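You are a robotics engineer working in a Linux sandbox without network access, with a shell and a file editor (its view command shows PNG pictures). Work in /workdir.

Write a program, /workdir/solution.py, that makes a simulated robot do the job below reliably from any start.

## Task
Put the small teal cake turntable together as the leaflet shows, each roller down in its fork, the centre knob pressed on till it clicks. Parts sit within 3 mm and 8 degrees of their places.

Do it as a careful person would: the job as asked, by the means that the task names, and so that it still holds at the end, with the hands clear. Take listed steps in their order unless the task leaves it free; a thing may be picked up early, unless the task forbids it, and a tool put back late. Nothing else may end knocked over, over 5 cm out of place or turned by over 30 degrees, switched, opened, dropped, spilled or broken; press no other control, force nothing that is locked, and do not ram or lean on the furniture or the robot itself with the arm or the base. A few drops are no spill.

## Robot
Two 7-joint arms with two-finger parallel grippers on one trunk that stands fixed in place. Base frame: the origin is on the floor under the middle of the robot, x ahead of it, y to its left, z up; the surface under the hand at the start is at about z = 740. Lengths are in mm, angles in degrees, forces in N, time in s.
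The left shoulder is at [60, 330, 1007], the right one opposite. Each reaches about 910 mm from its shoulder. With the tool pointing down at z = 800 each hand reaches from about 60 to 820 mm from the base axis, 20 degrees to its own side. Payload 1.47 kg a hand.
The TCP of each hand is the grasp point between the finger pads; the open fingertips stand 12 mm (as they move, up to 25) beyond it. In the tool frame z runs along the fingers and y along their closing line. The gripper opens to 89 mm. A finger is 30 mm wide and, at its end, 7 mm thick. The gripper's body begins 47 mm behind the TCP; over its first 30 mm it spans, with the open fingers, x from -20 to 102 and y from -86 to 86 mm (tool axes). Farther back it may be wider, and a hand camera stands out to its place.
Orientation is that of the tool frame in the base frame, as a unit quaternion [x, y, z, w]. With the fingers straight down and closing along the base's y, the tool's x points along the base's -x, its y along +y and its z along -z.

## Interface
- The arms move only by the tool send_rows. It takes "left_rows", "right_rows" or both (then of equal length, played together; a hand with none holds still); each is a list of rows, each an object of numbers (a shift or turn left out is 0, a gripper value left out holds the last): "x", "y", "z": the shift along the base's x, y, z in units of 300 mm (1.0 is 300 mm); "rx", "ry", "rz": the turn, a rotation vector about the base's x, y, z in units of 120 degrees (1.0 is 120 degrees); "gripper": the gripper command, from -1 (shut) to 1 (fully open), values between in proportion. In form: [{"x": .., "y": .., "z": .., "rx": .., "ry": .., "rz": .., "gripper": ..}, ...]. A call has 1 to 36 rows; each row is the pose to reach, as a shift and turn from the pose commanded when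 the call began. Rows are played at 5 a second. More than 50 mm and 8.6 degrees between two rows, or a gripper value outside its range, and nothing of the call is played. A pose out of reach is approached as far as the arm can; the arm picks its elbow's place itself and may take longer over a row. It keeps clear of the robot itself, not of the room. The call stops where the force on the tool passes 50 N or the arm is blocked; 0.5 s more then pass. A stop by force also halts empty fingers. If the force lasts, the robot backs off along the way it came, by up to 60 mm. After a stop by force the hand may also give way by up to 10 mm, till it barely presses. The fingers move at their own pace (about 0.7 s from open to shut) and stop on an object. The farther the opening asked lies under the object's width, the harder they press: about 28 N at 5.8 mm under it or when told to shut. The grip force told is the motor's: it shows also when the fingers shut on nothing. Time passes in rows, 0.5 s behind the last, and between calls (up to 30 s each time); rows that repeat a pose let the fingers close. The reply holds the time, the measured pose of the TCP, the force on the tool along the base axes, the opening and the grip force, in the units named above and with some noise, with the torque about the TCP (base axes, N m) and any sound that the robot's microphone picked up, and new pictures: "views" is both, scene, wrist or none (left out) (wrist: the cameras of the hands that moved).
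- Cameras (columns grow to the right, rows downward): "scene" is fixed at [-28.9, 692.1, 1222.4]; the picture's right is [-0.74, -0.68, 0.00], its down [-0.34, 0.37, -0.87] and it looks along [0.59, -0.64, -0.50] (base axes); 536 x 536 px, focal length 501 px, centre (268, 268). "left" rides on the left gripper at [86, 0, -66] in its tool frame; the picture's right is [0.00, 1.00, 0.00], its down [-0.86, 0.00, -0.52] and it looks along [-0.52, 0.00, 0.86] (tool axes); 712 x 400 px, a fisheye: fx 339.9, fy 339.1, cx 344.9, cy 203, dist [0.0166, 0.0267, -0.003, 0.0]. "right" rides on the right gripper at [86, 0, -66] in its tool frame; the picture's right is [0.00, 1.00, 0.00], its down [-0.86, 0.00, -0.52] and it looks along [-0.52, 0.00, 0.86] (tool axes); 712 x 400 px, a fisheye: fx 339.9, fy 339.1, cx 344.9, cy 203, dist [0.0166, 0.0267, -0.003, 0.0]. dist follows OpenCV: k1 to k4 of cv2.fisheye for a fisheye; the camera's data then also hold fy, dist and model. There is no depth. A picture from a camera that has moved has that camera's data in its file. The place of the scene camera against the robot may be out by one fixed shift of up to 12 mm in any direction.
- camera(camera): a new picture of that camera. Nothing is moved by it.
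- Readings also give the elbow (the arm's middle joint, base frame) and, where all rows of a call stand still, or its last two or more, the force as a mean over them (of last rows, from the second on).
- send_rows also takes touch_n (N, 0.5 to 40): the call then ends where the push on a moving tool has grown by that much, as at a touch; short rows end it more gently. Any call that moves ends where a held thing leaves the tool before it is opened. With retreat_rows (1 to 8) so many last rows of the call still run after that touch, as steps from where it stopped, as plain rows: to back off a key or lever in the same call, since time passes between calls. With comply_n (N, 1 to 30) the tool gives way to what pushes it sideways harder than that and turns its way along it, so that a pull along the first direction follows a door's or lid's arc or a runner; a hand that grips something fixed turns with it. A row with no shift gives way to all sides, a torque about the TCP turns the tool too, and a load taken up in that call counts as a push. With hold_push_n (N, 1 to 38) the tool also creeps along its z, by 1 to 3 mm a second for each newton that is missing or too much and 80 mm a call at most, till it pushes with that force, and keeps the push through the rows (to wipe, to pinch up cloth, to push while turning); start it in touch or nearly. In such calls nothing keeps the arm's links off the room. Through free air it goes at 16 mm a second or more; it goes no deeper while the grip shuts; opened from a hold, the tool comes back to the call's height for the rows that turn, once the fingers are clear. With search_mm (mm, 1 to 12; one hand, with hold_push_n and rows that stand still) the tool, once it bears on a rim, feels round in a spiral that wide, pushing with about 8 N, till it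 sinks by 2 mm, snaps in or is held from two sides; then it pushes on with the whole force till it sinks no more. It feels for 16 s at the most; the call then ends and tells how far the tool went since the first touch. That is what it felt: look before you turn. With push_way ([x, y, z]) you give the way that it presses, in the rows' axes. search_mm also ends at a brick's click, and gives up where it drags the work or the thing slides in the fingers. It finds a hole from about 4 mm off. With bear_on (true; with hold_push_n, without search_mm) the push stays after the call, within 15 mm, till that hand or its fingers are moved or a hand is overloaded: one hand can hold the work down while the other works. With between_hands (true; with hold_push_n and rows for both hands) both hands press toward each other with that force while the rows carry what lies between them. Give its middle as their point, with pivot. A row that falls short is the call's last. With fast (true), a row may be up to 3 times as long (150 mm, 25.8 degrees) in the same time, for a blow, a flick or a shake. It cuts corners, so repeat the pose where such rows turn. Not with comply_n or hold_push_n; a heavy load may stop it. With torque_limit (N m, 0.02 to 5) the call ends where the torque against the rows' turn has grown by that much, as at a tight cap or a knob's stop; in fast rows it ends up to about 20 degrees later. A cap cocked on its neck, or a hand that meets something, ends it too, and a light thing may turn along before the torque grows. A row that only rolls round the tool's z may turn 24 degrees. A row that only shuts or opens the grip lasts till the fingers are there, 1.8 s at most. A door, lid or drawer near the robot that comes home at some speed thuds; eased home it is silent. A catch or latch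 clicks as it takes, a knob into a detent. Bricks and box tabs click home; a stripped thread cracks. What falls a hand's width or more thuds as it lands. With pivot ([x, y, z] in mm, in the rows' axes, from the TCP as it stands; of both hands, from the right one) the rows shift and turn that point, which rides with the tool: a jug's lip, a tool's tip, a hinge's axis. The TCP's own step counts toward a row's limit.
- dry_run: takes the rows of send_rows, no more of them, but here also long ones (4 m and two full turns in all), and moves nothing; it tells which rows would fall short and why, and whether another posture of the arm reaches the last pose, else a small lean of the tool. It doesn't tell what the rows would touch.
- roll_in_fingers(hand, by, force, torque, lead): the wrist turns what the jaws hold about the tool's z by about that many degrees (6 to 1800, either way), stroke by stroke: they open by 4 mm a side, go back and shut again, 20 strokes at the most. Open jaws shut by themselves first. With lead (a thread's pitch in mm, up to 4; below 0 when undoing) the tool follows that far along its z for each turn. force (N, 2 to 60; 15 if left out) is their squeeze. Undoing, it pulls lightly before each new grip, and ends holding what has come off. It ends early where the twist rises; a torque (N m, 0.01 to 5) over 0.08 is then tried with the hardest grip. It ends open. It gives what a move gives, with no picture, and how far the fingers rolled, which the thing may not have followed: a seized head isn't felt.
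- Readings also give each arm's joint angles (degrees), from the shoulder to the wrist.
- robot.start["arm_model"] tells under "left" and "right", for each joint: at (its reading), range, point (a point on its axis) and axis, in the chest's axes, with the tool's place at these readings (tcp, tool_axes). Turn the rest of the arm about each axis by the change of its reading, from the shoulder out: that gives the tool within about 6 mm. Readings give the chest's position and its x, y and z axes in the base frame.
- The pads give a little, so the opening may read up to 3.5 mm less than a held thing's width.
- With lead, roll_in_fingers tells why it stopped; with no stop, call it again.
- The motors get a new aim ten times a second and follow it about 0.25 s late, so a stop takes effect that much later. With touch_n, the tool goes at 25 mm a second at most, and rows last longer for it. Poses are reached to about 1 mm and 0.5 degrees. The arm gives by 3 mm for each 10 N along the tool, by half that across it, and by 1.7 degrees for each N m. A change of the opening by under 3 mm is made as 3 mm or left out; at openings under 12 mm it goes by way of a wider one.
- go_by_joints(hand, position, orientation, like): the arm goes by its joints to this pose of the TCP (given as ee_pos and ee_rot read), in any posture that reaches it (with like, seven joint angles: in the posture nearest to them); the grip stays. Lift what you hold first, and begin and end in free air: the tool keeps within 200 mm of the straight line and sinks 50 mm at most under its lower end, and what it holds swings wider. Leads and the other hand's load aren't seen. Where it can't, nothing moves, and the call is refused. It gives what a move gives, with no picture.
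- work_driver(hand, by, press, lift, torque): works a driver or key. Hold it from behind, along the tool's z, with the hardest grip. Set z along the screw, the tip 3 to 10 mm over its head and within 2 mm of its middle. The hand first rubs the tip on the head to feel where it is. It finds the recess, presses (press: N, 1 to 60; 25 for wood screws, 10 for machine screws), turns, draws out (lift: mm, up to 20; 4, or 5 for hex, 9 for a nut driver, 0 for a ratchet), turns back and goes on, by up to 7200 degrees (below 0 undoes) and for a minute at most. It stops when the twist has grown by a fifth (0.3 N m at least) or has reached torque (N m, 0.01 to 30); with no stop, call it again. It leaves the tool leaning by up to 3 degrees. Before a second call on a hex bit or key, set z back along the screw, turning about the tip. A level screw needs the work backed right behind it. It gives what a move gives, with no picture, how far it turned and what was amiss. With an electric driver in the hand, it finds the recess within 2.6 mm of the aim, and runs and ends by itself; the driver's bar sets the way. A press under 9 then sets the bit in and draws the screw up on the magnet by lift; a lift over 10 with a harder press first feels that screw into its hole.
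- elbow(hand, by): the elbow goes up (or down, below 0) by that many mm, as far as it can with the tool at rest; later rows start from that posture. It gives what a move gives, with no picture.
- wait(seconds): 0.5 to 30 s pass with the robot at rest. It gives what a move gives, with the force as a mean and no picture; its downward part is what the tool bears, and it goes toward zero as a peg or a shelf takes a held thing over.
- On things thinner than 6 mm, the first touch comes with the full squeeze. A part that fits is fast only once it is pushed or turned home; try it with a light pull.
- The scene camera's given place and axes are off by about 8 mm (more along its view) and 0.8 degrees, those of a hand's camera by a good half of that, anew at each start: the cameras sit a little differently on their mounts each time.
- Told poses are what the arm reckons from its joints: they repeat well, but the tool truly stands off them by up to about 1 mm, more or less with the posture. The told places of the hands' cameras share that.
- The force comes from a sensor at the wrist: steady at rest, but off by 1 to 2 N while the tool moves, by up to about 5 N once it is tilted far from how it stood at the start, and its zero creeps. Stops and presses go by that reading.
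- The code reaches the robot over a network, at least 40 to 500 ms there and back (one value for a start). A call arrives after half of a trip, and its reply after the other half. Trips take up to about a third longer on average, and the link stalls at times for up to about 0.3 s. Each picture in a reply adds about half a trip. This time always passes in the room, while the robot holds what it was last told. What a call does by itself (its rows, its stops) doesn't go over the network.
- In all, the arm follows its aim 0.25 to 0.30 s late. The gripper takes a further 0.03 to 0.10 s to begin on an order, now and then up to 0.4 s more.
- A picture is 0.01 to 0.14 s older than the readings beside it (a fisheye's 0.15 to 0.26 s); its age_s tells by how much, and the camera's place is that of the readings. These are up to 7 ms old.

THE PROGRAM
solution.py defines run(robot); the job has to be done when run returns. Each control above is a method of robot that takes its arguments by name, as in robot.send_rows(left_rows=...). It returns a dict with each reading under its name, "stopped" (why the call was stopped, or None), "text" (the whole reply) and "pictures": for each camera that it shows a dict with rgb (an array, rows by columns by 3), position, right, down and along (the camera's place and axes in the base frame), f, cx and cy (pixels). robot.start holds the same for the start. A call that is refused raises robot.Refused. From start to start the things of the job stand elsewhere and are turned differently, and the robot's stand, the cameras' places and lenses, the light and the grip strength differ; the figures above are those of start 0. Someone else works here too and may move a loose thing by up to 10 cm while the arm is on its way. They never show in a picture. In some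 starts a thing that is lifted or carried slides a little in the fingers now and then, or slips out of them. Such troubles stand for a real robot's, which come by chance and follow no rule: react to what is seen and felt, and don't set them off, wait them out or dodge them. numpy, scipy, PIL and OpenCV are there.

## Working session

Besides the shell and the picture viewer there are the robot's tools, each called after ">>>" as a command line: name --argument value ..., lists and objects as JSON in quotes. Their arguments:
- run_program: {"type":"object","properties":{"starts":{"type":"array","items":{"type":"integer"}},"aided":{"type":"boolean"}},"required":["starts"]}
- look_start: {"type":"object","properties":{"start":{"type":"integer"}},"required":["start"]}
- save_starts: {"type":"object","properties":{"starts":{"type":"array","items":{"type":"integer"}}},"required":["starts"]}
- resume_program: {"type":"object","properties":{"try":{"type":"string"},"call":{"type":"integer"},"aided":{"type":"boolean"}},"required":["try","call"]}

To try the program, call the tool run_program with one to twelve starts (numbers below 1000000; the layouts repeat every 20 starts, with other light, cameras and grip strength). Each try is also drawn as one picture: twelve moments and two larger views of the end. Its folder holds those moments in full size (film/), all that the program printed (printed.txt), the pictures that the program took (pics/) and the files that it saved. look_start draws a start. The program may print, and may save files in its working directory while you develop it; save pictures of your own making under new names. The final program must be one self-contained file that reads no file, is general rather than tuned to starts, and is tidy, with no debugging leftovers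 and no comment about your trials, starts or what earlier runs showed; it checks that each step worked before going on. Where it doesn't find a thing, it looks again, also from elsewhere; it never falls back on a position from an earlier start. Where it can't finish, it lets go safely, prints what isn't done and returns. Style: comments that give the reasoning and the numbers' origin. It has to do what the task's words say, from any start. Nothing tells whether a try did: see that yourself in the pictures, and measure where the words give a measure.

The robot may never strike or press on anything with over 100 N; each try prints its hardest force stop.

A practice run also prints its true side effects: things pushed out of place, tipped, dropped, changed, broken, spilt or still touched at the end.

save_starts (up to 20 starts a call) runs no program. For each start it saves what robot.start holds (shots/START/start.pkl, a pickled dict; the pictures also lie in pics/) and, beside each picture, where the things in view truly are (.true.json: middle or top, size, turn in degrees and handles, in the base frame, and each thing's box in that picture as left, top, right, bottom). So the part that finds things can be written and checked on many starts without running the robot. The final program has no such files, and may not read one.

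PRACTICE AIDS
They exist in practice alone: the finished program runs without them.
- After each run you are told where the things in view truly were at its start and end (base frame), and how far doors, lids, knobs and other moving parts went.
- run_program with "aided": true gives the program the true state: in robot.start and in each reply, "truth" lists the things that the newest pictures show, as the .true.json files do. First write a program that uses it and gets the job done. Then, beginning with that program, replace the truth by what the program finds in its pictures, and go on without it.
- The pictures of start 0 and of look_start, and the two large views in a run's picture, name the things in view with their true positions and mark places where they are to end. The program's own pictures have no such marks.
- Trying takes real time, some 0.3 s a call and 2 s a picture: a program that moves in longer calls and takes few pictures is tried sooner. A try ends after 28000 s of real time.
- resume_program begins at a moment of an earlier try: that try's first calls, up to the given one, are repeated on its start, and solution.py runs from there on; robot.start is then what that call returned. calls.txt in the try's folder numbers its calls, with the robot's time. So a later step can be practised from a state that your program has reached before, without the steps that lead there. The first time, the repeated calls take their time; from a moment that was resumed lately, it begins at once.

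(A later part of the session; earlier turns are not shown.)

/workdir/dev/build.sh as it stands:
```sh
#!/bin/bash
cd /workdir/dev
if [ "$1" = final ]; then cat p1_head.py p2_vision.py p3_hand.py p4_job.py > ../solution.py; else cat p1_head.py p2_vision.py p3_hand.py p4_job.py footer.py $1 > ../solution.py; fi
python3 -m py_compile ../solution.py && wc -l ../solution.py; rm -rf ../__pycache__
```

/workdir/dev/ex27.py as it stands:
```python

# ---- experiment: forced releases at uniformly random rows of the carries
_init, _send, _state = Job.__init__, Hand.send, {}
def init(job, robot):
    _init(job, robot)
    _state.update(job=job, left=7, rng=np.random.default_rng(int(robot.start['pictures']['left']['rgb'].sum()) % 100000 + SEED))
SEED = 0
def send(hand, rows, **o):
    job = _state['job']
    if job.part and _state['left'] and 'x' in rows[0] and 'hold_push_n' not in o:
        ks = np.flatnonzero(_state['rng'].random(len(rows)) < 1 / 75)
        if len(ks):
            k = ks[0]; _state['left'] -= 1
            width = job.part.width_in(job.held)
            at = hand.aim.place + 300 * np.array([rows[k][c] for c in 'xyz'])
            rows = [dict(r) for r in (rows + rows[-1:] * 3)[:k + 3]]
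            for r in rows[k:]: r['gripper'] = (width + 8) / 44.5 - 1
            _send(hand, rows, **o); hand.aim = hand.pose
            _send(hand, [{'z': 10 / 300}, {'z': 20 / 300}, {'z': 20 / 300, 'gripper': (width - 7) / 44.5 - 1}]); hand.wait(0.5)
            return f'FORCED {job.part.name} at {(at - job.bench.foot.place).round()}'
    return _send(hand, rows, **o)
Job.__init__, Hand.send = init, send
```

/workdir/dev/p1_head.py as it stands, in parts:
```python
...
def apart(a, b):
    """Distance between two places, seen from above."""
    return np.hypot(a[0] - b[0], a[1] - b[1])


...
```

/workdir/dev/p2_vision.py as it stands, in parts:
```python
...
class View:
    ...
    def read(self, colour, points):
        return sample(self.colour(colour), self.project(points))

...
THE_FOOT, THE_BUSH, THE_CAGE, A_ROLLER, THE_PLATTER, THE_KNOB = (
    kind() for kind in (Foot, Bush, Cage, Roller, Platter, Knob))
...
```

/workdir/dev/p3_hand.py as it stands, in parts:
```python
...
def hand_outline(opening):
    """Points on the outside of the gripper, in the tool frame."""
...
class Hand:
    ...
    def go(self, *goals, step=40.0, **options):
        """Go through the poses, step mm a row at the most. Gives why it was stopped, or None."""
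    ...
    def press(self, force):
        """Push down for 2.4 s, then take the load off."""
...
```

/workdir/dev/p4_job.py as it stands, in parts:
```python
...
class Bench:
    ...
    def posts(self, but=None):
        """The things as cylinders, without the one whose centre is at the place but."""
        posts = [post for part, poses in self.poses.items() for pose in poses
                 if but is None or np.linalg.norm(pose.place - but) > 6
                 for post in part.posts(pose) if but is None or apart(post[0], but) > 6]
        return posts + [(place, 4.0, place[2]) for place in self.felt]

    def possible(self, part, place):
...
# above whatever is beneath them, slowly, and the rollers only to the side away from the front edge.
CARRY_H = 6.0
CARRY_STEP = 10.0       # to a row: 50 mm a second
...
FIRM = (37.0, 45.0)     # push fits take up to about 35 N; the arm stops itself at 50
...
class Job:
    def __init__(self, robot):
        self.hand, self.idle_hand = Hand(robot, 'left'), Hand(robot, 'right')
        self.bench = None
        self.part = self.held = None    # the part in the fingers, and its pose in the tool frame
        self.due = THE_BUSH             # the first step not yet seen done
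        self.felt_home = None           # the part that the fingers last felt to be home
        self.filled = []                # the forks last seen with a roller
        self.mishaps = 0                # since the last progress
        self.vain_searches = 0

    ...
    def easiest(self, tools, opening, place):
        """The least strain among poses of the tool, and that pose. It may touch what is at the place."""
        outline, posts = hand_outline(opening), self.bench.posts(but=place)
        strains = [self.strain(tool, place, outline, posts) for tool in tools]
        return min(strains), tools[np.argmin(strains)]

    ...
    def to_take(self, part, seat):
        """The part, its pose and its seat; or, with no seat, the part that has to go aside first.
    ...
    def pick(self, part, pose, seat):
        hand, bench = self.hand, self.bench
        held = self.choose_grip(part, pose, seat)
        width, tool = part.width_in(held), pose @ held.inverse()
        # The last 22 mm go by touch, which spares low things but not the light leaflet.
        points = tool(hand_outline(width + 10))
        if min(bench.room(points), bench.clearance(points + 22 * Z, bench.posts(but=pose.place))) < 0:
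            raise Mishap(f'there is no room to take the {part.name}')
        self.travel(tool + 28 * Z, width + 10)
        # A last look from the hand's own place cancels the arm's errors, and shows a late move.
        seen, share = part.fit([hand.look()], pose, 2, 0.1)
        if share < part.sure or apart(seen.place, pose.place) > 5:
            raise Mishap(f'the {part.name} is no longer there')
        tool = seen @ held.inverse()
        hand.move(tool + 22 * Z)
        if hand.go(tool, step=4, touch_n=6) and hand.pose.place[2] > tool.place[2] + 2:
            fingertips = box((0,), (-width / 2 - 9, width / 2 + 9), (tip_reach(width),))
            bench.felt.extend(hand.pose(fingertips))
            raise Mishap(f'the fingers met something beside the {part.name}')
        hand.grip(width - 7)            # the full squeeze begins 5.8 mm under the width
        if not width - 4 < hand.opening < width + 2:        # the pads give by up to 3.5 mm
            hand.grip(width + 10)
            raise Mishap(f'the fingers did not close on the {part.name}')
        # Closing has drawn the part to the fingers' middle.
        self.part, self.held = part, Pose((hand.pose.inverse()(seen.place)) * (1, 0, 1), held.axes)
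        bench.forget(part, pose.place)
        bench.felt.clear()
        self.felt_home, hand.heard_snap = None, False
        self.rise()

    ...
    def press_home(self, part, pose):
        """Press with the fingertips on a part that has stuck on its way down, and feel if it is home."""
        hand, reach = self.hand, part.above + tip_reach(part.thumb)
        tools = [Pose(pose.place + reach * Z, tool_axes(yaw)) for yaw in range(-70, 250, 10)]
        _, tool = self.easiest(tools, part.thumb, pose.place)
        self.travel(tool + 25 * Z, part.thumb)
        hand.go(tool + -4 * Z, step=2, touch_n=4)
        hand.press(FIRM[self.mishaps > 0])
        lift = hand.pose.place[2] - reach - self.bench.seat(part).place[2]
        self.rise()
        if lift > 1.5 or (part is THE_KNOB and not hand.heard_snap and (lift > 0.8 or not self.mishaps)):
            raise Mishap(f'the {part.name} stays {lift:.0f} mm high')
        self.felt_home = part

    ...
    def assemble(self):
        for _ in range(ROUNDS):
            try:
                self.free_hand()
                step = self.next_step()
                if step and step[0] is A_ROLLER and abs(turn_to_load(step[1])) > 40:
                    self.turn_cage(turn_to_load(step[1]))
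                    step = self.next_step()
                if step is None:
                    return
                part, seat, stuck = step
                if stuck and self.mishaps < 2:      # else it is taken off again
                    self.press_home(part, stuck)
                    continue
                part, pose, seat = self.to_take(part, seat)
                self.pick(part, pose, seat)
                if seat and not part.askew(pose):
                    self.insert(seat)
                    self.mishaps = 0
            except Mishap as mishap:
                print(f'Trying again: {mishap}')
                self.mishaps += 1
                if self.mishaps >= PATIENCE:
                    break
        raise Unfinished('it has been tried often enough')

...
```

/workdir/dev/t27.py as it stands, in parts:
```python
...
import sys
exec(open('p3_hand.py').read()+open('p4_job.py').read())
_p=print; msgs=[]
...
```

```bash
cd /workdir/dev; python3 - <<'EOF'
s=open('p4_job.py').read()
def rep(a,b,n=1):
    global s
    assert s.count(a)==n,(a,s.count(a))
    s=s.replace(a,b)
rep('''                 if but is None or np.linalg.norm(pose.place - but) > 6
                 for post in part.posts(pose) if but is None or apart(post[0], but) > 6]
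        return posts + [(place, 4.0, place[2]) for place in self.felt]
''','''                 if but is None or np.linalg.norm(pose.place - but) > 6 for post in part.posts(pose)]
        return posts + [(place, 4.0, place[2]) for place in self.felt]

    def posts_around(self, place):
        """The same without all that is at or under a place, where the fingers have to go."""
        return [post for post in self.posts(but=place) if apart(post[0], place) > 6]
''')
rep("outline, posts = hand_outline(opening), self.bench.posts(but=place)","outline, posts = hand_outline(opening), self.bench.posts_around(place)")
rep("bench.posts(but=pose.place))) < 0","bench.posts_around(pose.place))) < 0")
rep("""        self.filled = []                # the forks last seen with a roller
""","""        self.presses = 0                # on the part that was set down last
        self.filled = []                # the forks last seen with a roller
""")
rep("self.felt_home, hand.heard_snap = None, False","self.felt_home, self.presses, hand.heard_snap = None, 0, False")
rep("""        hand.press(FIRM[self.mishaps > 0])
""","""        hand.press(FIRM[self.presses])
        self.presses += 1
""")
rep("""        if lift > 1.5 or (part is THE_KNOB and not hand.heard_snap and (lift > 0.8 or not self.mishaps)):
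""","""        silent = part is THE_KNOB and not hand.heard_snap
        if lift > 1.5 or (silent and (lift > 0.8 or self.presses < len(FIRM))):
""")
rep("""                if stuck and self.mishaps < 2:      # else it is taken off again
                    self.press_home(part, stuck)
                    continue
                part, pose, seat = self.to_take(part, seat)
                self.pick(part, pose, seat)
""","""                if stuck and self.presses < len(FIRM):      # else it is taken off again
                    self.press_home(part, stuck)
                    continue
                part, pose, seat = self.to_take(part, seat)
                self.pick(part, pose, seat)
                if stuck and part is THE_CAGE:
                    self.due = THE_BUSH                     # which may come off with it
""")
open('p4_job.py','w').write(s)
EOF
cd ..; grep -h -B3 'has slid in' runs/0[2-3]*/log.txt | grep has_slid | awk 'NR%2==0' | cut -c1-80; echo; grep -h 'lowered' runs/0[2-3]*/log.txt | wc -l; grep -l 'has slid in' runs/0[2-3]*/log.txt
```

```text
##   has_slid bush [-1.1 -0.9 -5.3] 6.8 1.0

373
runs/021_start1/log.txt
runs/021_start2/log.txt
runs/021_start4/log.txt
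runs/034_start0/log.txt
```

```bash
cd /workdir; sed -i 's/^CARRY_H = 6.0$/CARRY_H = 8.0/' dev/p4_job.py; for d in runs/02[1-9]_* runs/03[013]_*; do n=$(grep -c 'left the tool\|slipped out\|has slid' $d/printed.txt 2>/dev/null); f=$(grep -c FORCED $d/printed.txt); [ "$n" != 0 ] && echo "$d slips $n forced $f"; done; sed -n '/def free_spot/,/^# ---/p' dev/p4_job.py
```

```text
runs/021_start1 slips 1 forced 0
runs/021_start2 slips 1 forced 0
runs/021_start4 slips 1 forced 0
runs/023_start16 slips 2 forced 0
runs/025_start28 slips 2 forced 0
runs/025_start36 slips 1 forced 0
runs/030_start50 slips 1 forced 0
runs/030_start58 slips 1 forced 0
runs/030_start59 slips 1 forced 0
runs/031_start103 slips 1 forced 0
runs/031_start106 slips 4 forced 0
runs/031_start117 slips 2 forced 0
runs/031_start120 slips 12 forced 0
runs/031_start130 slips 1 forced 0
runs/031_start138 slips 1 forced 0
runs/033_start117 slips 1 forced 0
    def free_spot(self, part, near):
        """The place on the open table, close to near, with most room for a part and the hand."""
        margin = max(part.radius, 50)
        spots = self.leaflet(box(np.arange(FRONT + margin + 10, -50 - margin, 15),
                                 np.arange(RIGHT + margin + 30, LEFT - margin - 10, 15), (0,)))
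        taken = [(place, radius) for place, radius, _ in self.posts(but=near)]
        if part is THE_KNOB:
            taken += [(place, THE_FOOT.radius) for place in self.platter_way()]
        gaps = np.min([apart(spots.T, place) - radius for place, radius in taken], axis=0)
        return spots[np.argmax(np.minimum(gaps - part.radius, 70) - apart(spots.T, near) / 15)]


# ---------------------------------------------------------------------------------------- job
```

```bash
cd /workdir; dev/build.sh ex27.py
```

```text
1590 ../solution.py
```

>>> run_program --starts '[2,6,7,8,9,10,11]'

```text
start 2: the program ran to its end; ended at 932 s after 527 calls; force stops 1, the hardest at 50 N; side effects: none; picture: runs/035_start2/film.png
truly, at the start (base frame, mm): turntable foot middle [521.0, 56.0, 771.0], turned -92.0 degrees; bronze bush middle [584.0, 182.0, 749.0], turned 178.0 degrees; roller cage middle [514.0, -189.0, 749.0], turned 21.0 degrees; turntable roller middle [656.0, 403.0, 759.0], turned -90.0 degrees; turntable roller middle [656.0, 349.0, 759.0], turned -90.0 degrees; turntable roller middle [656.0, 295.0, 759.0], turned -90.0 degrees; turntable roller middle [714.0, 376.0, 759.0], turned -90.0 degrees; turntable roller middle [714.0, 322.0, 759.0], turned -90.0 degrees; small platter middle [498.0, 362.0, 749.0], turned -162.0 degrees; centre knob middle [405.0, 64.0, 747.0], turned -53.0 degrees; turntable leaflet middle [699.0, -23.0, 883.0], turned -90.0 degrees; cocoa tin middle [382.0, 580.0, 804.0], turned -90.0 degrees; silicone seal middle [545.0, -329.0, 784.0], turned -90.0 degrees; choc spread jar middle [622.0, 630.0, 796.0], turned -90.0 degrees; roller holder middle [685.0, 350.0, 746.0], turned -90.0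 degrees; birthday candle middle [446.0, 728.0, 788.0], turned -90.0 degrees
truly, at the end (base frame, mm): turntable foot middle [521.0, 56.0, 771.0], turned -92.0 degrees; bronze bush middle [521.0, 56.0, 770.0], turned 88.0 degrees; roller cage middle [522.0, 54.0, 769.0], turned -37.0 degrees; turntable roller middle [468.0, 57.0, 771.0], turned 86.0 degrees; turntable roller middle [509.0, 488.0, 742.0], turned 139.0 degrees; turntable roller middle [562.0, 23.0, 771.0], turned 50.0 degrees; turntable roller middle [506.0, 105.0, 771.0], turned 14.0 degrees; turntable roller middle [503.0, 6.0, 771.0], turned -22.0 degrees; small platter middle [448.0, 307.0, 749.0], turned -158.0 degrees; centre knob middle [405.0, 64.0, 747.0], turned -53.0 degrees; cocoa tin middle [382.0, 580.0, 804.0], turned -90.0 degrees; nozzle ring middle [435.0, -410.0, 751.0], turned -90.0 degrees; finger grip middle [415.0, -530.0, 753.0], turned -90.0 degrees; choc spread jar middle [622.0, 630.0, 796.0], turned -90.0 degrees; roller holder middle [685.0, 350.0, 746.0], turned -90.0 degrees; star nozzle middle [545.0, -399.0, 774.0], turned -90.0 degrees
Trying again: FORCED cage at [  -4. -189.   23.]
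Trying again: the cage has slipped out
Trying again: FORCED roller at [ 66. 239.  37.]
Trying again: FORCED roller at [44. 49. 71.]
Trying again: the roller has slipped out
Trying again: there is no room to take the roller
Trying again: there is no room to take the roller
Trying again: there is no room to take the roller
Trying again: there is no room to take the roller
Trying again: there is no room to take the roller
Trying again: there is no room to take the roller
Trying again: there is no room to take the roller
Trying again: there is no room to take the roller
Trying again: there is no room to take the roller
Trying again: there is no room to take the roller
Trying again: there is no room to take the roller
Trying again: there is no room to take the roller
Not fitted: roller, platter, knob (it has been tried often enough).

start 6: the program ran to its end; ended at 849 s after 519 calls; force stops 0; side effects: none; picture: runs/035_start6/film.png
truly, at the start (base frame, mm): turntable foot middle [469.0, 117.0, 771.0], turned -84.0 degrees; bronze bush middle [489.0, 2.0, 749.0], turned 95.0 degrees; roller cage middle [440.0, -104.0, 749.0], turned -97.0 degrees; turntable roller middle [610.0, 454.0, 759.0], turned -105.0 degrees; turntable roller middle [596.0, 402.0, 759.0], turned -105.0 degrees; turntable roller middle [582.0, 350.0, 759.0], turned -105.0 degrees; turntable roller middle [659.0, 413.0, 759.0], turned -105.0 degrees; turntable roller middle [645.0, 361.0, 759.0], turned -105.0 degrees; small platter middle [418.0, 364.0, 749.0], turned -89.0 degrees; centre knob middle [340.0, 145.0, 747.0], turned -155.0 degrees; turntable leaflet middle [658.0, 23.0, 883.0], turned -87.0 degrees; cocoa tin middle [332.0, 630.0, 804.0],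 turned -90.0 degrees; roller holder middle [624.0, 395.0, 746.0], turned -105.0 degrees; choc spread jar middle [572.0, 680.0, 796.0], turned -90.0 degrees; silicone seal middle [495.0, -279.0, 784.0], turned -90.0 degrees; birthday candle middle [396.0, 778.0, 788.0], turned -90.0 degrees
truly, at the end (base frame, mm): turntable foot middle [469.0, 117.0, 771.0], turned -84.0 degrees; roller cage middle [470.0, 118.0, 769.0], turned 35.0 degrees; small platter middle [468.0, 118.0, 782.0], turned -90.0 degrees; centre knob middle [469.0, 117.0, 800.0], turned -144.0 degrees; cocoa tin middle [332.0, 630.0, 804.0], turned -90.0 degrees; roller holder middle [624.0, 395.0, 746.0], turned -105.0 degrees; finger grip middle [365.0, -480.0, 753.0], turned -90.0 degrees; nozzle ring middle [385.0, -360.0, 751.0], turned -90.0 degrees; star nozzle middle [495.0, -349.0, 774.0], turned -90.0 degrees; syringe stand middle [490.0, -480.0, 772.0], turned -90.0 degrees; silicone seal middle [495.0, -279.0, 784.0], turned -90.0 degrees; nozzle holder middle [495.0, -315.0, 762.0], turned -90.0 degrees; syringe leaflet middle [669.0, -480.0, 883.0], turned -90.0 degrees
Trying again: the bush has slipped out
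Trying again: the cage has slipped out
Trying again: the roller has slipped out
Trying again: the roller has slipped out
Trying again: FORCED platter at [-29. 143.  77.]
Trying again: the knob is no longer there
Trying again: FORCED knob at [-111. -206.   16.]
The turntable is together.

start 7: the program ran to its end; ended at 1333 s after 775 calls; force stops 0; side effects: none; picture: runs/035_start7/film.png
truly, at the start (base frame, mm): turntable foot middle [456.0, 69.0, 771.0], turned -98.0 degrees; bronze bush middle [377.0, -72.0, 749.0], turned 1.0 degrees; roller cage middle [453.0, -190.0, 749.0], turned 130.0 degrees; turntable roller middle [602.0, 412.0, 759.0], turned -93.0 degrees; turntable roller middle [599.0, 358.0, 759.0], turned -93.0 degrees; turntable roller middle [596.0, 304.0, 759.0], turned -93.0 degrees; turntable roller middle [658.0, 383.0, 759.0], turned -93.0 degrees; turntable roller middle [656.0, 329.0, 759.0], turned -93.0 degrees; small platter middle [450.0, 342.0, 749.0], turned 82.0 degrees; centre knob middle [484.0, -50.0, 747.0], turned -80.0 degrees; turntable leaflet middle [641.0, -10.0, 883.0], turned -89.0 degrees; cocoa tin middle [332.0, 580.0, 804.0], turned -90.0 degrees; silicone seal middle [495.0, -329.0, 784.0], turned -90.0 degrees; nozzle holder middle [495.0, -365.0, 762.0], turned -90.0 degrees; roller holder middle [628.0, 358.0, 746.0], turned -93.0 degrees; choc spread jar middle [572.0, 630.0, 796.0], turned -90.0 degrees
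truly, at the end (base frame, mm): turntable foot middle [456.0, 68.0, 771.0], turned -98.0 degrees; roller cage middle [456.0, 67.0, 769.0], turned -109.0 degrees; turntable roller middle [442.0, 118.0, 771.0], turned -164.0 degrees; small platter middle [456.0, 68.0, 782.0], turned 130.0 degrees; centre knob middle [456.0, 68.0, 800.0], turned -120.0 degrees; cocoa tin middle [332.0, 580.0, 804.0], turned -90.0 degrees; roller holder middle [629.0, 358.0, 746.0], turned -93.0 degrees; nozzle ring middle [385.0, -410.0, 751.0], turned -90.0 degrees; finger grip middle [365.0, -530.0, 753.0], turned -90.0 degrees; star nozzle middle [495.0, -399.0, 774.0], turned -90.0 degrees; silicone seal middle [495.0, -329.0, 784.0], turned -90.0 degrees; nozzle holder middle [495.0, -365.0, 762.0], turned -90.0 degrees; syringe stand middle [490.0, -530.0, 772.0], turned -90.0 degrees; syringe leaflet middle [669.0, -530.0, 883.0], turned -90.0 degrees
Trying again: FORCED bush at [-0. -0. 78.]
Trying again: FORCED roller at [133. 259.  34.]
Trying again: FORCED roller at [ 48. 125.  43.]
Trying again: FORCED roller at [ 46. 118.  34.]
Trying again: the platter has slipped out
Trying again: FORCED knob at [  3. -45.  68.]
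The platter has to come off again to get at the knob.
Trying again: FORCED platter at [-26. 144.  77.]
The turntable is together.

start 8: the program ran to its end; ended at 1119 s after 670 calls; force stops 0; side effects: none; picture: runs/035_start8/film.png
truly, at the start (base frame, mm): turntable foot middle [504.0, 123.0, 771.0], turned -4.0 degrees; bronze bush middle [411.0, 3.0, 749.0], turned -55.0 degrees; roller cage middle [534.0, -50.0, 749.0], turned 83.0 degrees; turntable roller middle [621.0, 404.0, 759.0], turned -77.0 degrees; turntable roller middle [633.0, 352.0, 759.0], turned -77.0 degrees; turntable roller middle [645.0, 299.0, 759.0], turned -77.0 degrees; turntable roller middle [683.0, 391.0, 759.0], turned -77.0 degrees; turntable roller middle [696.0, 339.0, 759.0], turned -77.0 degrees; small platter middle [448.0, 353.0, 749.0], turned 64.0 degrees; centre knob middle [391.0, -84.0, 747.0], turned -18.0 degrees; cocoa tin middle [382.0, 580.0, 804.0], turned -90.0 degrees; roller holder middle [661.0, 359.0, 746.0], turned -77.0 degrees; choc spread jar middle [622.0, 630.0, 796.0], turned -90.0 degrees; turntable leaflet middle [719.0, 25.0, 883.0], turned -90.0 degrees; birthday candle middle [446.0, 728.0, 788.0], turned -90.0 degrees; cake pillar middle [498.0, 742.0, 798.0], turned -90.0 degrees
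truly, at the end (base frame, mm): turntable foot middle [504.0, 123.0, 771.0], turned -4.0 degrees; bronze bush middle [504.0, 122.0, 769.0], turned -93.0 degrees; roller cage middle [502.0, 123.0, 769.0], turned 179.0 degrees; turntable roller middle [546.0, 91.0, 771.0], turned -127.0 degrees; turntable roller middle [452.0, 123.0, 771.0], turned 90.0 degrees; turntable roller middle [489.0, 172.0, 771.0], turned -162.0 degrees; turntable roller middle [613.0, -173.0, 751.0], turned -131.0 degrees; turntable roller middle [487.0, 73.0, 771.0], turned 161.0 degrees; small platter middle [448.0, 353.0, 749.0], turned 64.0 degrees; centre knob middle [391.0, -84.0, 747.0], turned -18.0 degrees; cocoa tin middle [382.0, 580.0, 804.0], turned -90.0 degrees; nozzle ring middle [435.0, -410.0, 751.0], turned -90.0 degrees; roller holder middle [661.0, 359.0, 746.0], turned -77.0 degrees; finger grip middle [415.0, -530.0, 753.0], turned -90.0 degrees; star nozzle middle [545.0, -399.0, 774.0], turned -90.0 degrees; silicone seal middle [545.0, -329.0, 784.0], turned -90.0 degrees
Trying again: FORCED bush at [-44. -56.  36.]
Trying again: FORCED cage at [ 14. -82.  83.]
Trying again: FORCED cage at [  18. -152.   35.]
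Trying again: the cage has slipped out
Trying again: FORCED roller at [47. 38. 61.]
Trying again: the roller has slipped out
Trying again: FORCED roller at [160. 268.  30.]
Trying again: the arm fell short
Trying again: the arm fell short
Trying again: the arm fell short
Trying again: the arm fell short
Trying again: the arm fell short
Trying again: the arm fell short
Trying again: the arm fell short
Trying again: the arm fell short
Trying again: the arm fell short
Trying again: the arm fell short
Trying again: the arm fell short
Not fitted: roller, platter, knob (it has been tried often enough).

start 9: the program ran to its end; ended at 746 s after 369 calls; force stops 0; side effects: none; picture: runs/035_start9/film.png
truly, at the start (base frame, mm): turntable foot middle [389.0, 43.0, 771.0], turned -180.0 degrees; bronze bush middle [273.0, 1.0, 749.0], turned -29.0 degrees; roller cage middle [377.0, -143.0, 749.0], turned 122.0 degrees; turntable roller middle [551.0, 410.0, 759.0], turned -88.0 degrees; turntable roller middle [553.0, 356.0, 759.0], turned -88.0 degrees; turntable roller middle [555.0, 302.0, 759.0], turned -88.0 degrees; turntable roller middle [610.0, 384.0, 759.0], turned -88.0 degrees; turntable roller middle [612.0, 330.0, 759.0], turned -88.0 degrees; small platter middle [391.0, 289.0, 749.0], turned -95.0 degrees; centre knob middle [503.0, -13.0, 747.0], turned -151.0 degrees; turntable leaflet middle [612.0, 9.0, 883.0], turned -91.0 degrees; roller holder middle [582.0, 357.0, 746.0], turned -88.0 degrees; choc spread jar middle [522.0, 630.0, 796.0], turned -90.0 degrees; silicone seal middle [445.0, -329.0, 784.0], turned -90.0 degrees; cocoa tin middle [282.0, 580.0, 804.0], turned -90.0 degrees; nozzle holder middle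 [445.0, -365.0, 762.0], turned -90.0 degrees
truly, at the end (base frame, mm): turntable foot middle [389.0, 43.0, 771.0], turned -180.0 degrees; bronze bush middle [389.0, 43.0, 770.0], turned -7.0 degrees; roller cage middle [388.0, 44.0, 769.0], turned 143.0 degrees; turntable roller middle [552.0, 410.0, 759.0], turned -88.0 degrees; turntable roller middle [553.0, 356.0, 759.0], turned -88.0 degrees; turntable roller middle [517.0, 324.0, 751.0], turned -133.0 degrees; turntable roller middle [610.0, 385.0, 759.0], turned -88.0 degrees; turntable roller middle [612.0, 331.0, 759.0], turned -88.0 degrees; small platter middle [391.0, 289.0, 749.0], turned -95.0 degrees; centre knob middle [503.0, -13.0, 747.0], turned -151.0 degrees; cocoa tin middle [282.0, 580.0, 804.0], turned -90.0 degrees; roller holder middle [582.0, 358.0, 746.0], turned -88.0 degrees; star nozzle middle [445.0, -399.0, 774.0], turned -90.0 degrees; nozzle ring middle [335.0, -410.0, 751.0], turned -90.0 degrees; silicone seal middle [445.0, -329.0, 784.0], turned -90.0 degrees; finger grip middle [315.0, -530.0, 753.0], turned -90.0 degrees
Trying again: the bush has slipped out
Trying again: FORCED roller at [18. 49. 71.]
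Trying again: the fingers met something beside the roller
Trying again: the fingers met something beside the roller
Trying again: the fingers met something beside the roller
Trying again: the fingers met something beside the roller
Trying again: the fingers met something beside the roller
Trying again: the fingers met something beside the roller
Trying again: the fingers met something beside the roller
Trying again: the fingers met something beside the roller
Trying again: the fingers met something beside the roller
Trying again: the fingers met something beside the roller
Trying again: the fingers met something beside the roller
Not fitted: roller, platter, knob (it has been tried often enough).

start 10: the program ran to its end; ended at 779 s after 453 calls; force stops 0; side effects: none; picture: runs/035_start10/film.png
truly, at the start (base frame, mm): turntable foot middle [459.0, 53.0, 771.0], turned -4.0 degrees; bronze bush middle [588.0, 38.0, 749.0], turned -40.0 degrees; roller cage middle [482.0, -143.0, 749.0], turned 117.0 degrees; turntable roller middle [658.0, 448.0, 759.0], turned -98.0 degrees; turntable roller middle [651.0, 395.0, 759.0], turned -98.0 degrees; turntable roller middle [644.0, 341.0, 759.0], turned -98.0 degrees; turntable roller middle [712.0, 414.0, 759.0], turned -98.0 degrees; turntable roller middle [705.0, 360.0, 759.0], turned -98.0 degrees; small platter middle [476.0, 381.0, 749.0], turned 68.0 degrees; centre knob middle [475.0, 208.0, 747.0], turned 111.0 degrees; turntable leaflet middle [719.0, 75.0, 883.0], turned -90.0 degrees; cocoa tin middle [382.0, 630.0, 804.0], turned -90.0 degrees; silicone seal middle [545.0, -279.0, 784.0], turned -90.0 degrees; roller holder middle [680.0, 392.0, 746.0], turned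 -98.0 degrees; nozzle holder middle [545.0, -315.0, 762.0], turned -90.0 degrees; star nozzle middle [545.0, -349.0, 774.0], turned -90.0 degrees
truly, at the end (base frame, mm): turntable foot middle [460.0, 53.0, 771.0], turned -4.0 degrees; roller cage middle [461.0, 53.0, 769.0], turned 35.0 degrees; turntable roller middle [501.0, 20.0, 771.0], turned 51.0 degrees; turntable roller middle [445.0, 102.0, 771.0], turned 16.0 degrees; small platter middle [460.0, 52.0, 782.0], turned -51.0 degrees; centre knob middle [460.0, 53.0, 800.0], turned 92.0 degrees; cocoa tin middle [382.0, 630.0, 804.0], turned -90.0 degrees; finger grip middle [415.0, -480.0, 753.0], turned -90.0 degrees; nozzle ring middle [435.0, -360.0, 751.0], turned -90.0 degrees; roller holder middle [680.0, 391.0, 746.0], turned -98.0 degrees; star nozzle middle [545.0, -349.0, 774.0], turned -90.0 degrees; syringe stand middle [540.0, -480.0, 772.0], turned -90.0 degrees; silicone seal middle [545.0, -279.0, 784.0], turned -90.0 degrees; choc spread jar middle [622.0, 680.0, 796.0], turned -90.0 degrees; nozzle holder middle [545.0, -315.0, 762.0], turned -90.0 degrees; syringe leaflet middle [719.0, -480.0, 883.0], turned -90.0 degrees
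Trying again: the cage is no longer there
Trying again: stopped in row 19 (left hand): the held thing left the tool; the commanded pose is now the measu
The turntable is together.

start 11: the program ran to its end; ended at 1183 s after 765 calls; force stops 0; side effects: none; picture: runs/035_start11/film.png
truly, at the start (base frame, mm): turntable foot middle [516.0, 80.0, 771.0], turned -80.0 degrees; bronze bush middle [382.0, 177.0, 749.0], turned -77.0 degrees; roller cage middle [516.0, -160.0, 749.0], turned 172.0 degrees; turntable roller middle [647.0, 419.0, 759.0], turned -89.0 degrees; turntable roller middle [647.0, 365.0, 759.0], turned -89.0 degrees; turntable roller middle [648.0, 311.0, 759.0], turned -89.0 degrees; turntable roller middle [705.0, 393.0, 759.0], turned -89.0 degrees; turntable roller middle [706.0, 339.0, 759.0], turned -89.0 degrees; small platter middle [488.0, 322.0, 749.0], turned -100.0 degrees; centre knob middle [608.0, -42.0, 747.0], turned 78.0 degrees; turntable leaflet middle [719.0, 25.0, 883.0], turned -90.0 degrees; cocoa tin middle [382.0, 580.0, 804.0], turned -90.0 degrees; roller holder middle [676.0, 367.0, 746.0], turned -89.0 degrees; silicone seal middle [545.0, -329.0, 784.0], turned -90.0 degrees; nozzle holder middle [545.0, -365.0, 762.0], turned -90.0 degrees; choc spread jar middle [622.0, 630.0, 796.0], turned -90.0 degrees
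truly, at the end (base frame, mm): turntable foot middle [516.0, 80.0, 771.0], turned -80.0 degrees; bronze bush middle [516.0, 81.0, 770.0], turned -150.0 degrees; roller cage middle [516.0, 82.0, 769.0], turned 107.0 degrees; turntable roller middle [464.0, 81.0, 771.0], turned 87.0 degrees; turntable roller middle [558.0, 49.0, 771.0], turned -130.0 degrees; turntable roller middle [392.0, -374.0, 751.0], turned -107.0 degrees; turntable roller middle [501.0, 130.0, 771.0], turned 15.0 degrees; turntable roller middle [500.0, 31.0, 771.0], turned -21.0 degrees; small platter middle [488.0, 322.0, 749.0], turned -100.0 degrees; centre knob middle [608.0, -42.0, 747.0], turned 78.0 degrees; cocoa tin middle [382.0, 580.0, 804.0], turned -90.0 degrees; nozzle ring middle [435.0, -411.0, 751.0], turned -90.0 degrees; finger grip middle [415.0, -530.0, 753.0], turned -90.0 degrees; roller holder middle [676.0, 366.0, 746.0], turned -89.0 degrees; choc spread jar middle [622.0, 630.0, 796.0], turned -90.0 degrees; star nozzle middle [545.0, -399.0, 774.0], turned -90.0 degrees
Trying again: the bush has slipped out
Trying again: FORCED roller at [ 99. 231.  41.]
Trying again: the fingers met something beside the roller
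Trying again: FORCED roller at [ 22. -51.  60.]
Trying again: FORCED roller at [ 70. 218.  47.]
Trying again: the roller has slipped out
Trying again: the roller is nowhere to be seen
Trying again: the roller is nowhere to be seen
Trying again: the roller is nowhere to be seen
Not fitted: roller, platter, knob (the roller is nowhere to be seen).
```

```bash
cd /workdir
grep -n 'force\b.*50\|stopped' runs/035_start2/log.txt | grep -v 'as much as was asked' | cut -c1-330; n=$(grep -n 'FORCED roller at \[44' runs/035_start2/log.txt | cut -d: -f1); sed -n "$n,+150p" runs/035_start2/log.txt | grep -v 'empty_forks\|on_spindle\|view' | cut -c1-170 | head -90
```

```text
130:213.8 l n12 {'hold_push_n': 37.0, 'push_way': [-0.08599366561383535, 0.05104007713842008, -1.0]} at [522.6  56.4 804.1] yaw -10 lean 0 f [-0.6  0.5  1.6] w 25.2 j [48, 26, -19, 112, 12, 43, -168] stopped in row 9 (left hand): the force on the tool passed its limit at 50 N (the readings are from after the stop); the commanded
## Trying again: FORCED roller at [44. 49. 71.]
385.4 l n0 {'seconds': 2} at [564.4  86.4 852.5] yaw 125 lean 0 f [-0.3 -0.2 -0.6] w 4.0 j [37, 25, -13, 104, 7, 52, -34] 
387.4 l n6  at [540.9  36.7 897.6] yaw 135 lean -0 f [-0.2 -0.3 -0.4] w 4.0 j [45, 22, -16, 101, 7, 58, -18] 
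388.9 l n1  at [541.1  36.6 897.7] yaw 135 lean -0 f [-0.2 -0.3 -0.6] w 88.8 j [45, 22, -16, 101, 7, 58, -18] 
393.1 l n10  at [518.8  29.3 898.4] yaw 85 lean -0 f [ 0.  -0.2 -0.6] w 88.8 j [40, 19, -7, 105, 3, 57, -64] 
##   follow foot [-0.2 -0.   0. ] 0.0 0.54
## roller  394
397.9 l n7  at [564.1  78.9 836.3] yaw 85 lean -0 f [ 0.1 -0.1 -0.5] w 88.8 j [33, 26, -8, 104, 5, 49, -72] 
402.3 l n11  at [569.9  80.4 835.8] yaw 135 lean 0 f [-0.2 -0.1 -0.5] w 88.8 j [41, 28, -17, 103, 11, 51, -26] 
409.6 l n22  at [683.1 291.2 837.6] yaw 45 lean 24 f [-0.6 -0.8 -0.4] w 88.8 j [22, 31, -16, 104, -20, 33, -110] 
413.5 l n8  at [689.2 315.8 845.5] yaw 15 lean 12 f [-0.3 -0.1 -0.3] w 88.8 j [0, 30, 2, 100, -7, 39, -158] 
##   found roller [713.8 322.4 759.6 tilt 90 to -3 yaw -3]
##   grip room 19 yaw -3 lean 18 [ 8.   0.  21.5]
416.9 l n1  at [689.2 315.8 845.6] yaw 15 lean 12 f [-0.3 -0.2 -0.3] w 31.9 j [0, 30, 2, 100, -7, 39, -158] 
419.2 l n7  at [714.8 322.5 810.2] yaw -3 lean 18 f [-0.2 -0.1 -0.4] w 31.9 j [-15, 37, 17, 100, -19, 27, -170] 
##   pick roller [ 0.9 -0.1  0. ] 0.0 1.0
421.6 l n1  at [716.1 322.6 804.8] yaw -3 lean 18 f [-0.2 -0.2 -0.2] w 31.9 j [-14, 38, 17, 100, -19, 27, -170] 
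423.7 l n6 {'touch_n': 6} at [715.4 321.6 782.8] yaw -3 lean 18 f [-0.1  0.   0.1] w 31.9 j [-17, 41, 20, 99, -26, 25, -165] 
425.3 l n1  at [715.5 322.  783.2] yaw -3 lean 18 f [-0.1 -0.1 -0.2] w 22.1 j [-18, 41, 20, 100, -26, 25, -165] 
426.4 l n2  at [715.6 322.7 795.5] yaw -3 lean 18 f [-0.1  0.  -0.3] w 22.1 j [-18, 40, 21, 100, -25, 26, -166] 
431.8 l n22  at [574.2 253.8 795. ] yaw 8 lean 18 f [ 0.1 -0.6  0.1] w 22.1 j [-7, 19, 14, 131, -34, 16, -135] 
436.6 l n21  at [564.9  86.6 826.1] yaw 35 lean 18 f [-0.3 -0.4 -0.3] w 22.1 j [18, 24, 13, 113, -34, 41, -90] 
##   follow foot [0.9 0.2 0. ] 0.0 0.62
441.5 l n13 {'touch_n': 6} at [565.7  86.7 798.8] yaw 35 lean 18 f [-0.1 -0.4 -0.1] w 22.1 j [21, 27, 9, 113, -35, 37, -88] 
##   lowered [-0.2 -0.1  3.3] [-0.1 -0.4 -0.1]
442.6 l n1  at [565.6  86.7 798.9] yaw 35 lean 18 f [-0.3 -0.5 -0.2] w 30.0 j [21, 27, 9, 113, -35, 37, -88] 
444.1 l n4  at [565.9  86.1 848.8] yaw 35 lean 18 f [-0.4 -0.5 -0.5] w 30.0 j [20, 22, 12, 112, -31, 43, -93] 
446.3 l n7  at [496.3  44.5 898.7] yaw 25 lean -0 f [-0.2 -0.1 -0.4] w 30.0 j [13, 15, 22, 111, -7, 55, -117] 
447.7 l n1  at [496.4  44.5 898.6] yaw 25 lean -0 f [-0.2 -0.1 -0.3] w 88.3 j [13, 15, 22, 111, -7, 55, -117] 
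451.9 l n10  at [514.9  30.1 897.6] yaw 75 lean 0 f [-0.2 -0.1 -0.3] w 88.3 j [19, 19, 16, 106, -6, 57, -68] 
##   follow foot [-0.6 -0.1  0. ] 0.0 0.57
## roller  453
456.1 l n1  at [514.9  30.1 897.7] yaw 75 lean 0 f [-0.2  0.  -0.4] w 43.6 j [19, 19, 16, 106, -6, 57, -68] 
459.7 l n14  at [521.3  56.5 832.1] yaw -10 lean -0 f [ 0.   0.1 -0.4] w 43.6 j [6, 25, 27, 111, -15, 48, -149] 
462.2 l n9 {'touch_n': 6} at [521.8  56.3 796.5] yaw -10 lean -0 f [-0.1  0.1 -0.2] w 43.6 j [7, 28, 25, 112, -17, 44, -147] 
463.6 l n1  at [522.1  56.8 796.8] yaw -10 lean 0 f [1.1 1.5 1.8] w 36.0 j [9, 28, 24, 112, -16, 43, -148] 
466.7 l n12  at [521.5  57.4 796.7] yaw 62 lean 0 f [-1.8  2.5  0.7] w 36.0 j [20, 26, 11, 112, -8, 42, -82] 
467.9 l n1  at [520.9  56.4 795.9] yaw 62 lean -0 f [ 0.   0.  -0.3] w 43.9 j [20, 26, 11, 113, -8, 41, -82] 
469.2 l n3  at [521.4  56.3 844. ] yaw 62 lean 0 f [-0.1 -0.3 -0.5] w 43.9 j [19, 21, 12, 111, -6, 48, -83] 
471.2 l n6  at [514.1  29.6 898.5] yaw 75 lean 0 f [ 0.   0.  -0.2] w 43.9 j [22, 18, 12, 106, -5, 56, -68] 
472.5 l n1  at [514.1  29.7 898.4] yaw 75 lean 0 f [-0.2 -0.1 -0.1] w 88.8 j [22, 18, 12, 106, -5, 56, -68] 
476.8 l n10  at [496.2  44.8 898.5] yaw 25 lean -0 f [ 0.   0.  -0.4] w 88.8 j [15, 14, 19, 111, -6, 55, -118] 
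##   follow foot [-0. -0.  0.] 0.0 0.57
## roller  478
484.2 l n19  at [649.1 399.6 848.7] yaw 25 lean -0 f [ 0.   0.1 -0.2] w 88.8 j [-10, 31, 4, 95, -3, 54, -160] 
488.6 l n10  at [653.3 395.2 849.2] yaw 75 lean 0 f [-0.2  0.2 -0.3] w 88.8 j [-3, 31, -4, 94, 2, 55, -113] 
##   found roller [656.3 403.2 759.6 tilt 90 to -1 yaw -1]
##   grip room 43 yaw 89 lean 0 [ 0.   0.  29.4]
492.1 l n1  at [653.9 396.1 849.1] yaw 75 lean -0 f [-0.3  0.1 -0.4] w 21.6 j [-3, 32, -4, 94, 2, 55, -113] 
494.1 l n5  at [656.1 403.6 816.9] yaw 90 lean -0 f [-0.3  0.1 -0.4] w 21.6 j [-2, 35, -6, 94, 4, 51, -100] 
##   pick roller [0.1 0.2 0. ] 0.0 0.98
496.5 l n1  at [656.4 403.7 810.4] yaw 89 lean -0 f [-0.1  0.3 -0.2] w 21.6 j [-2, 35, -6, 94, 4, 51, -100] 
498.4 l n6 {'touch_n': 6} at [656.1 403.  788.7] yaw 89 lean -0 f [-0.1  0.1 -0.3] w 21.6 j [-1, 38, -7, 95, 6, 48, -101] 
499.6 l n1  at [656.4 403.2 789.4] yaw 89 lean 0 f [-0.1  0.1 -0.3] w 12.0 j [-1, 37, -7, 95, 6, 48, -101] 
500.6 l n2  at [656.1 403.3 802.4] yaw 89 lean 0 f [ 0.   0.2 -0.7] w 12.0 j [-1, 36, -7, 95, 5, 49, -101] 
506.0 l n22  at [572.9 273.9 802.1] yaw 104 lean 0 f [ 0.   0.4 -0.4] w 12.0 j [12, 22, -6, 118, 3, 40, -72] 
511.1 l n22  at [564.6  86.2 832.3] yaw 124 lean 0 f [ 0.   0.3 -0.4] w 12.0 j [31, 26, -6, 105, 3, 49, -32] 
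512.0 l n1  at [564.5  86.3 832.4] yaw 124 lean 0 f [-0.1  0.2 -0.3] w 12.0 j [31, 26, -6, 105, 3, 49, -32] 
##   follow foot [-0.4 -0.2  0. ] 0.0 0.5
516.9 l n11 {'touch_n': 6} at [564.2  86.  806.8] yaw 124 lean 0 f [-0.1  0.2 -0.1] w 20.4 j [31, 29, -6, 106, 4, 46, -32] 
518.9 l n3  at [563.9  85.9 827.1] yaw 124 lean 0 f [ 0.1  0.  -0.3] w 4.3 j [31, 27, -6, 106, 3, 48, -32] 
## Trying again: the roller has slipped out
522.7 l n0 {'seconds': 2} at [563.9  85.9 827. ] yaw 124 lean 0 f [ 0.2  0.  -0.4] w 4.3 j [31, 27, -6, 106, 3, 48, -32] 
523.8 l n2  at [564.   86.  845.4] yaw 124 lean 0 f [-0.1  0.2 -0.2] w 4.3 j [31, 25, -6, 105, 3, 50, -32] 
526.0 l n7  at [541.   36.4 897.9] yaw 135 lean -0 f [ 0.2  0.  -0.2] w 4.3 j [36, 21, -6, 101, 3, 58, -16] 
527.5 l n1  at [541.   36.5 897.9] yaw 135 lean -0 f [ 0.1  0.1 -0.3] w 88.8 j [36, 21, -6, 101, 3, 58, -16] 
531.8 l n10  at [518.4  28.8 898.3] yaw 85 lean 0 f [ 0.   0.1 -0.2] w 88.8 j [31, 19, 2, 104, -1, 57, -61] 
##   follow foot [0.4 0.4 0. ] 0.0 0.49
## roller  533
535.8 l n1  at [518.5  28.8 898.2] yaw 85 lean 0 f [ 0.   0.1 -0.3] w 44.4 j [31, 19, 2, 104, -1, 57, -61] 
538.2 l n8  at [522.   56.6 832.2] yaw 50 lean -0 f [ 0.1  0.1 -0.3] w 44.4 j [27, 22, 4, 111, -2, 47, -98] 
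541.0 l n10 {'touch_n': 6} at [521.7  56.7 796.3] yaw 50 lean -0 f [ 0.  -0.1 -0.4] w 44.4 j [26, 26, 4, 112, -3, 42, -97] 
542.2 l n1  at [521.6  57.  796.5] yaw 50 lean -0 f [-1.9  1.7  0.5] w 35.5 j [26, 26, 4, 112, -3, 42, -98] 
545.4 l n12  at [521.   56.2 796.9] yaw 123 lean 0 f [-0.7  0.7  0.1] w 35.5 j [38, 26, -7, 112, 5, 42, -30] 
546.5 l n1  at [521.   56.1 795.5] yaw 123 lean 0 f [ 0.   0.1 -0.3] w 43.6 j [38, 26, -7, 112, 5, 42, -30] 
547.8 l n3  at [521.1  56.6 844. ] yaw 123 lean -0 f [ 0.2  0.1 -0.6] w 43.6 j [40, 21, -10, 111, 5, 48, -30] 
549.8 l n6  at [541.1  37.  898.2] yaw 135 lean -0 f [ 0.   0.1 -0.2] w 43.6 j [41, 22, -11, 101, 5, 58, -17] 
551.1 l n1  at [541.2  36.9 898.2] yaw 135 lean -0 f [ 0.1  0.2 -0.3] w 88.3 j [41, 22, -11, 101, 5, 58, -17] 
555.4 l n10  at [519.3  28.2 898.2] yaw 85 lean 0 f [ 0.1  0.1 -0.4] w 88.3 j [36, 19, -3, 104, 1, 57, -62] 
##   follow foot [-0.3 -0.1  0. ] 0.0 0.53
## roller  557
563.9 l n22  at [683.7 345.2 837.8] yaw 45 lean 24 f [-0.3 -0.8 -0.2] w 88.3 j [15, 30, -14, 106, -22, 31, -114] 
567.8 l n8  at [689.  369.  845.8] yaw 15 lean 12 f [-0.2 -0.1 -0.3] w 88.3 j [-8, 31, 6, 100, -8, 38, -163] 
##   found roller [713.7 375.6 759.6 tilt 90 to -2 yaw -2]
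##   grip room 19 yaw -2 lean 18 [ 8.   0.  21.5]
571.0 l n1  at [689.  368.9 845.7] yaw 15 lean 12 f [-0.2 -0.1 -0.3] w 31.9 j [-8, 31, 6, 100, -8, 38, -163] 
573.2 l n7  at [715.2 376.  809.7] yaw -2 lean 18 f [0.  0.2 0. ] w 31.9 j [-28, 40, 26, 99, -28, 29, -169] 
##   pick roller [ 0.8  0.6 -0. ] 0.0 1.0
575.7 l n1  at [715.3 375.6 805.3] yaw -2 lean 18 f [ 0.   0.1 -0.1] w 31.9 j [-28, 40, 26, 98, -28, 29, -170] 
577.6 l n6 {'touch_n': 6} at [714.9 376.4 782.4] yaw -3 lean 18 f [-0.2  0.2  0. ] w 31.9 j [-27, 43, 25, 98, -29, 27, -169] 
```

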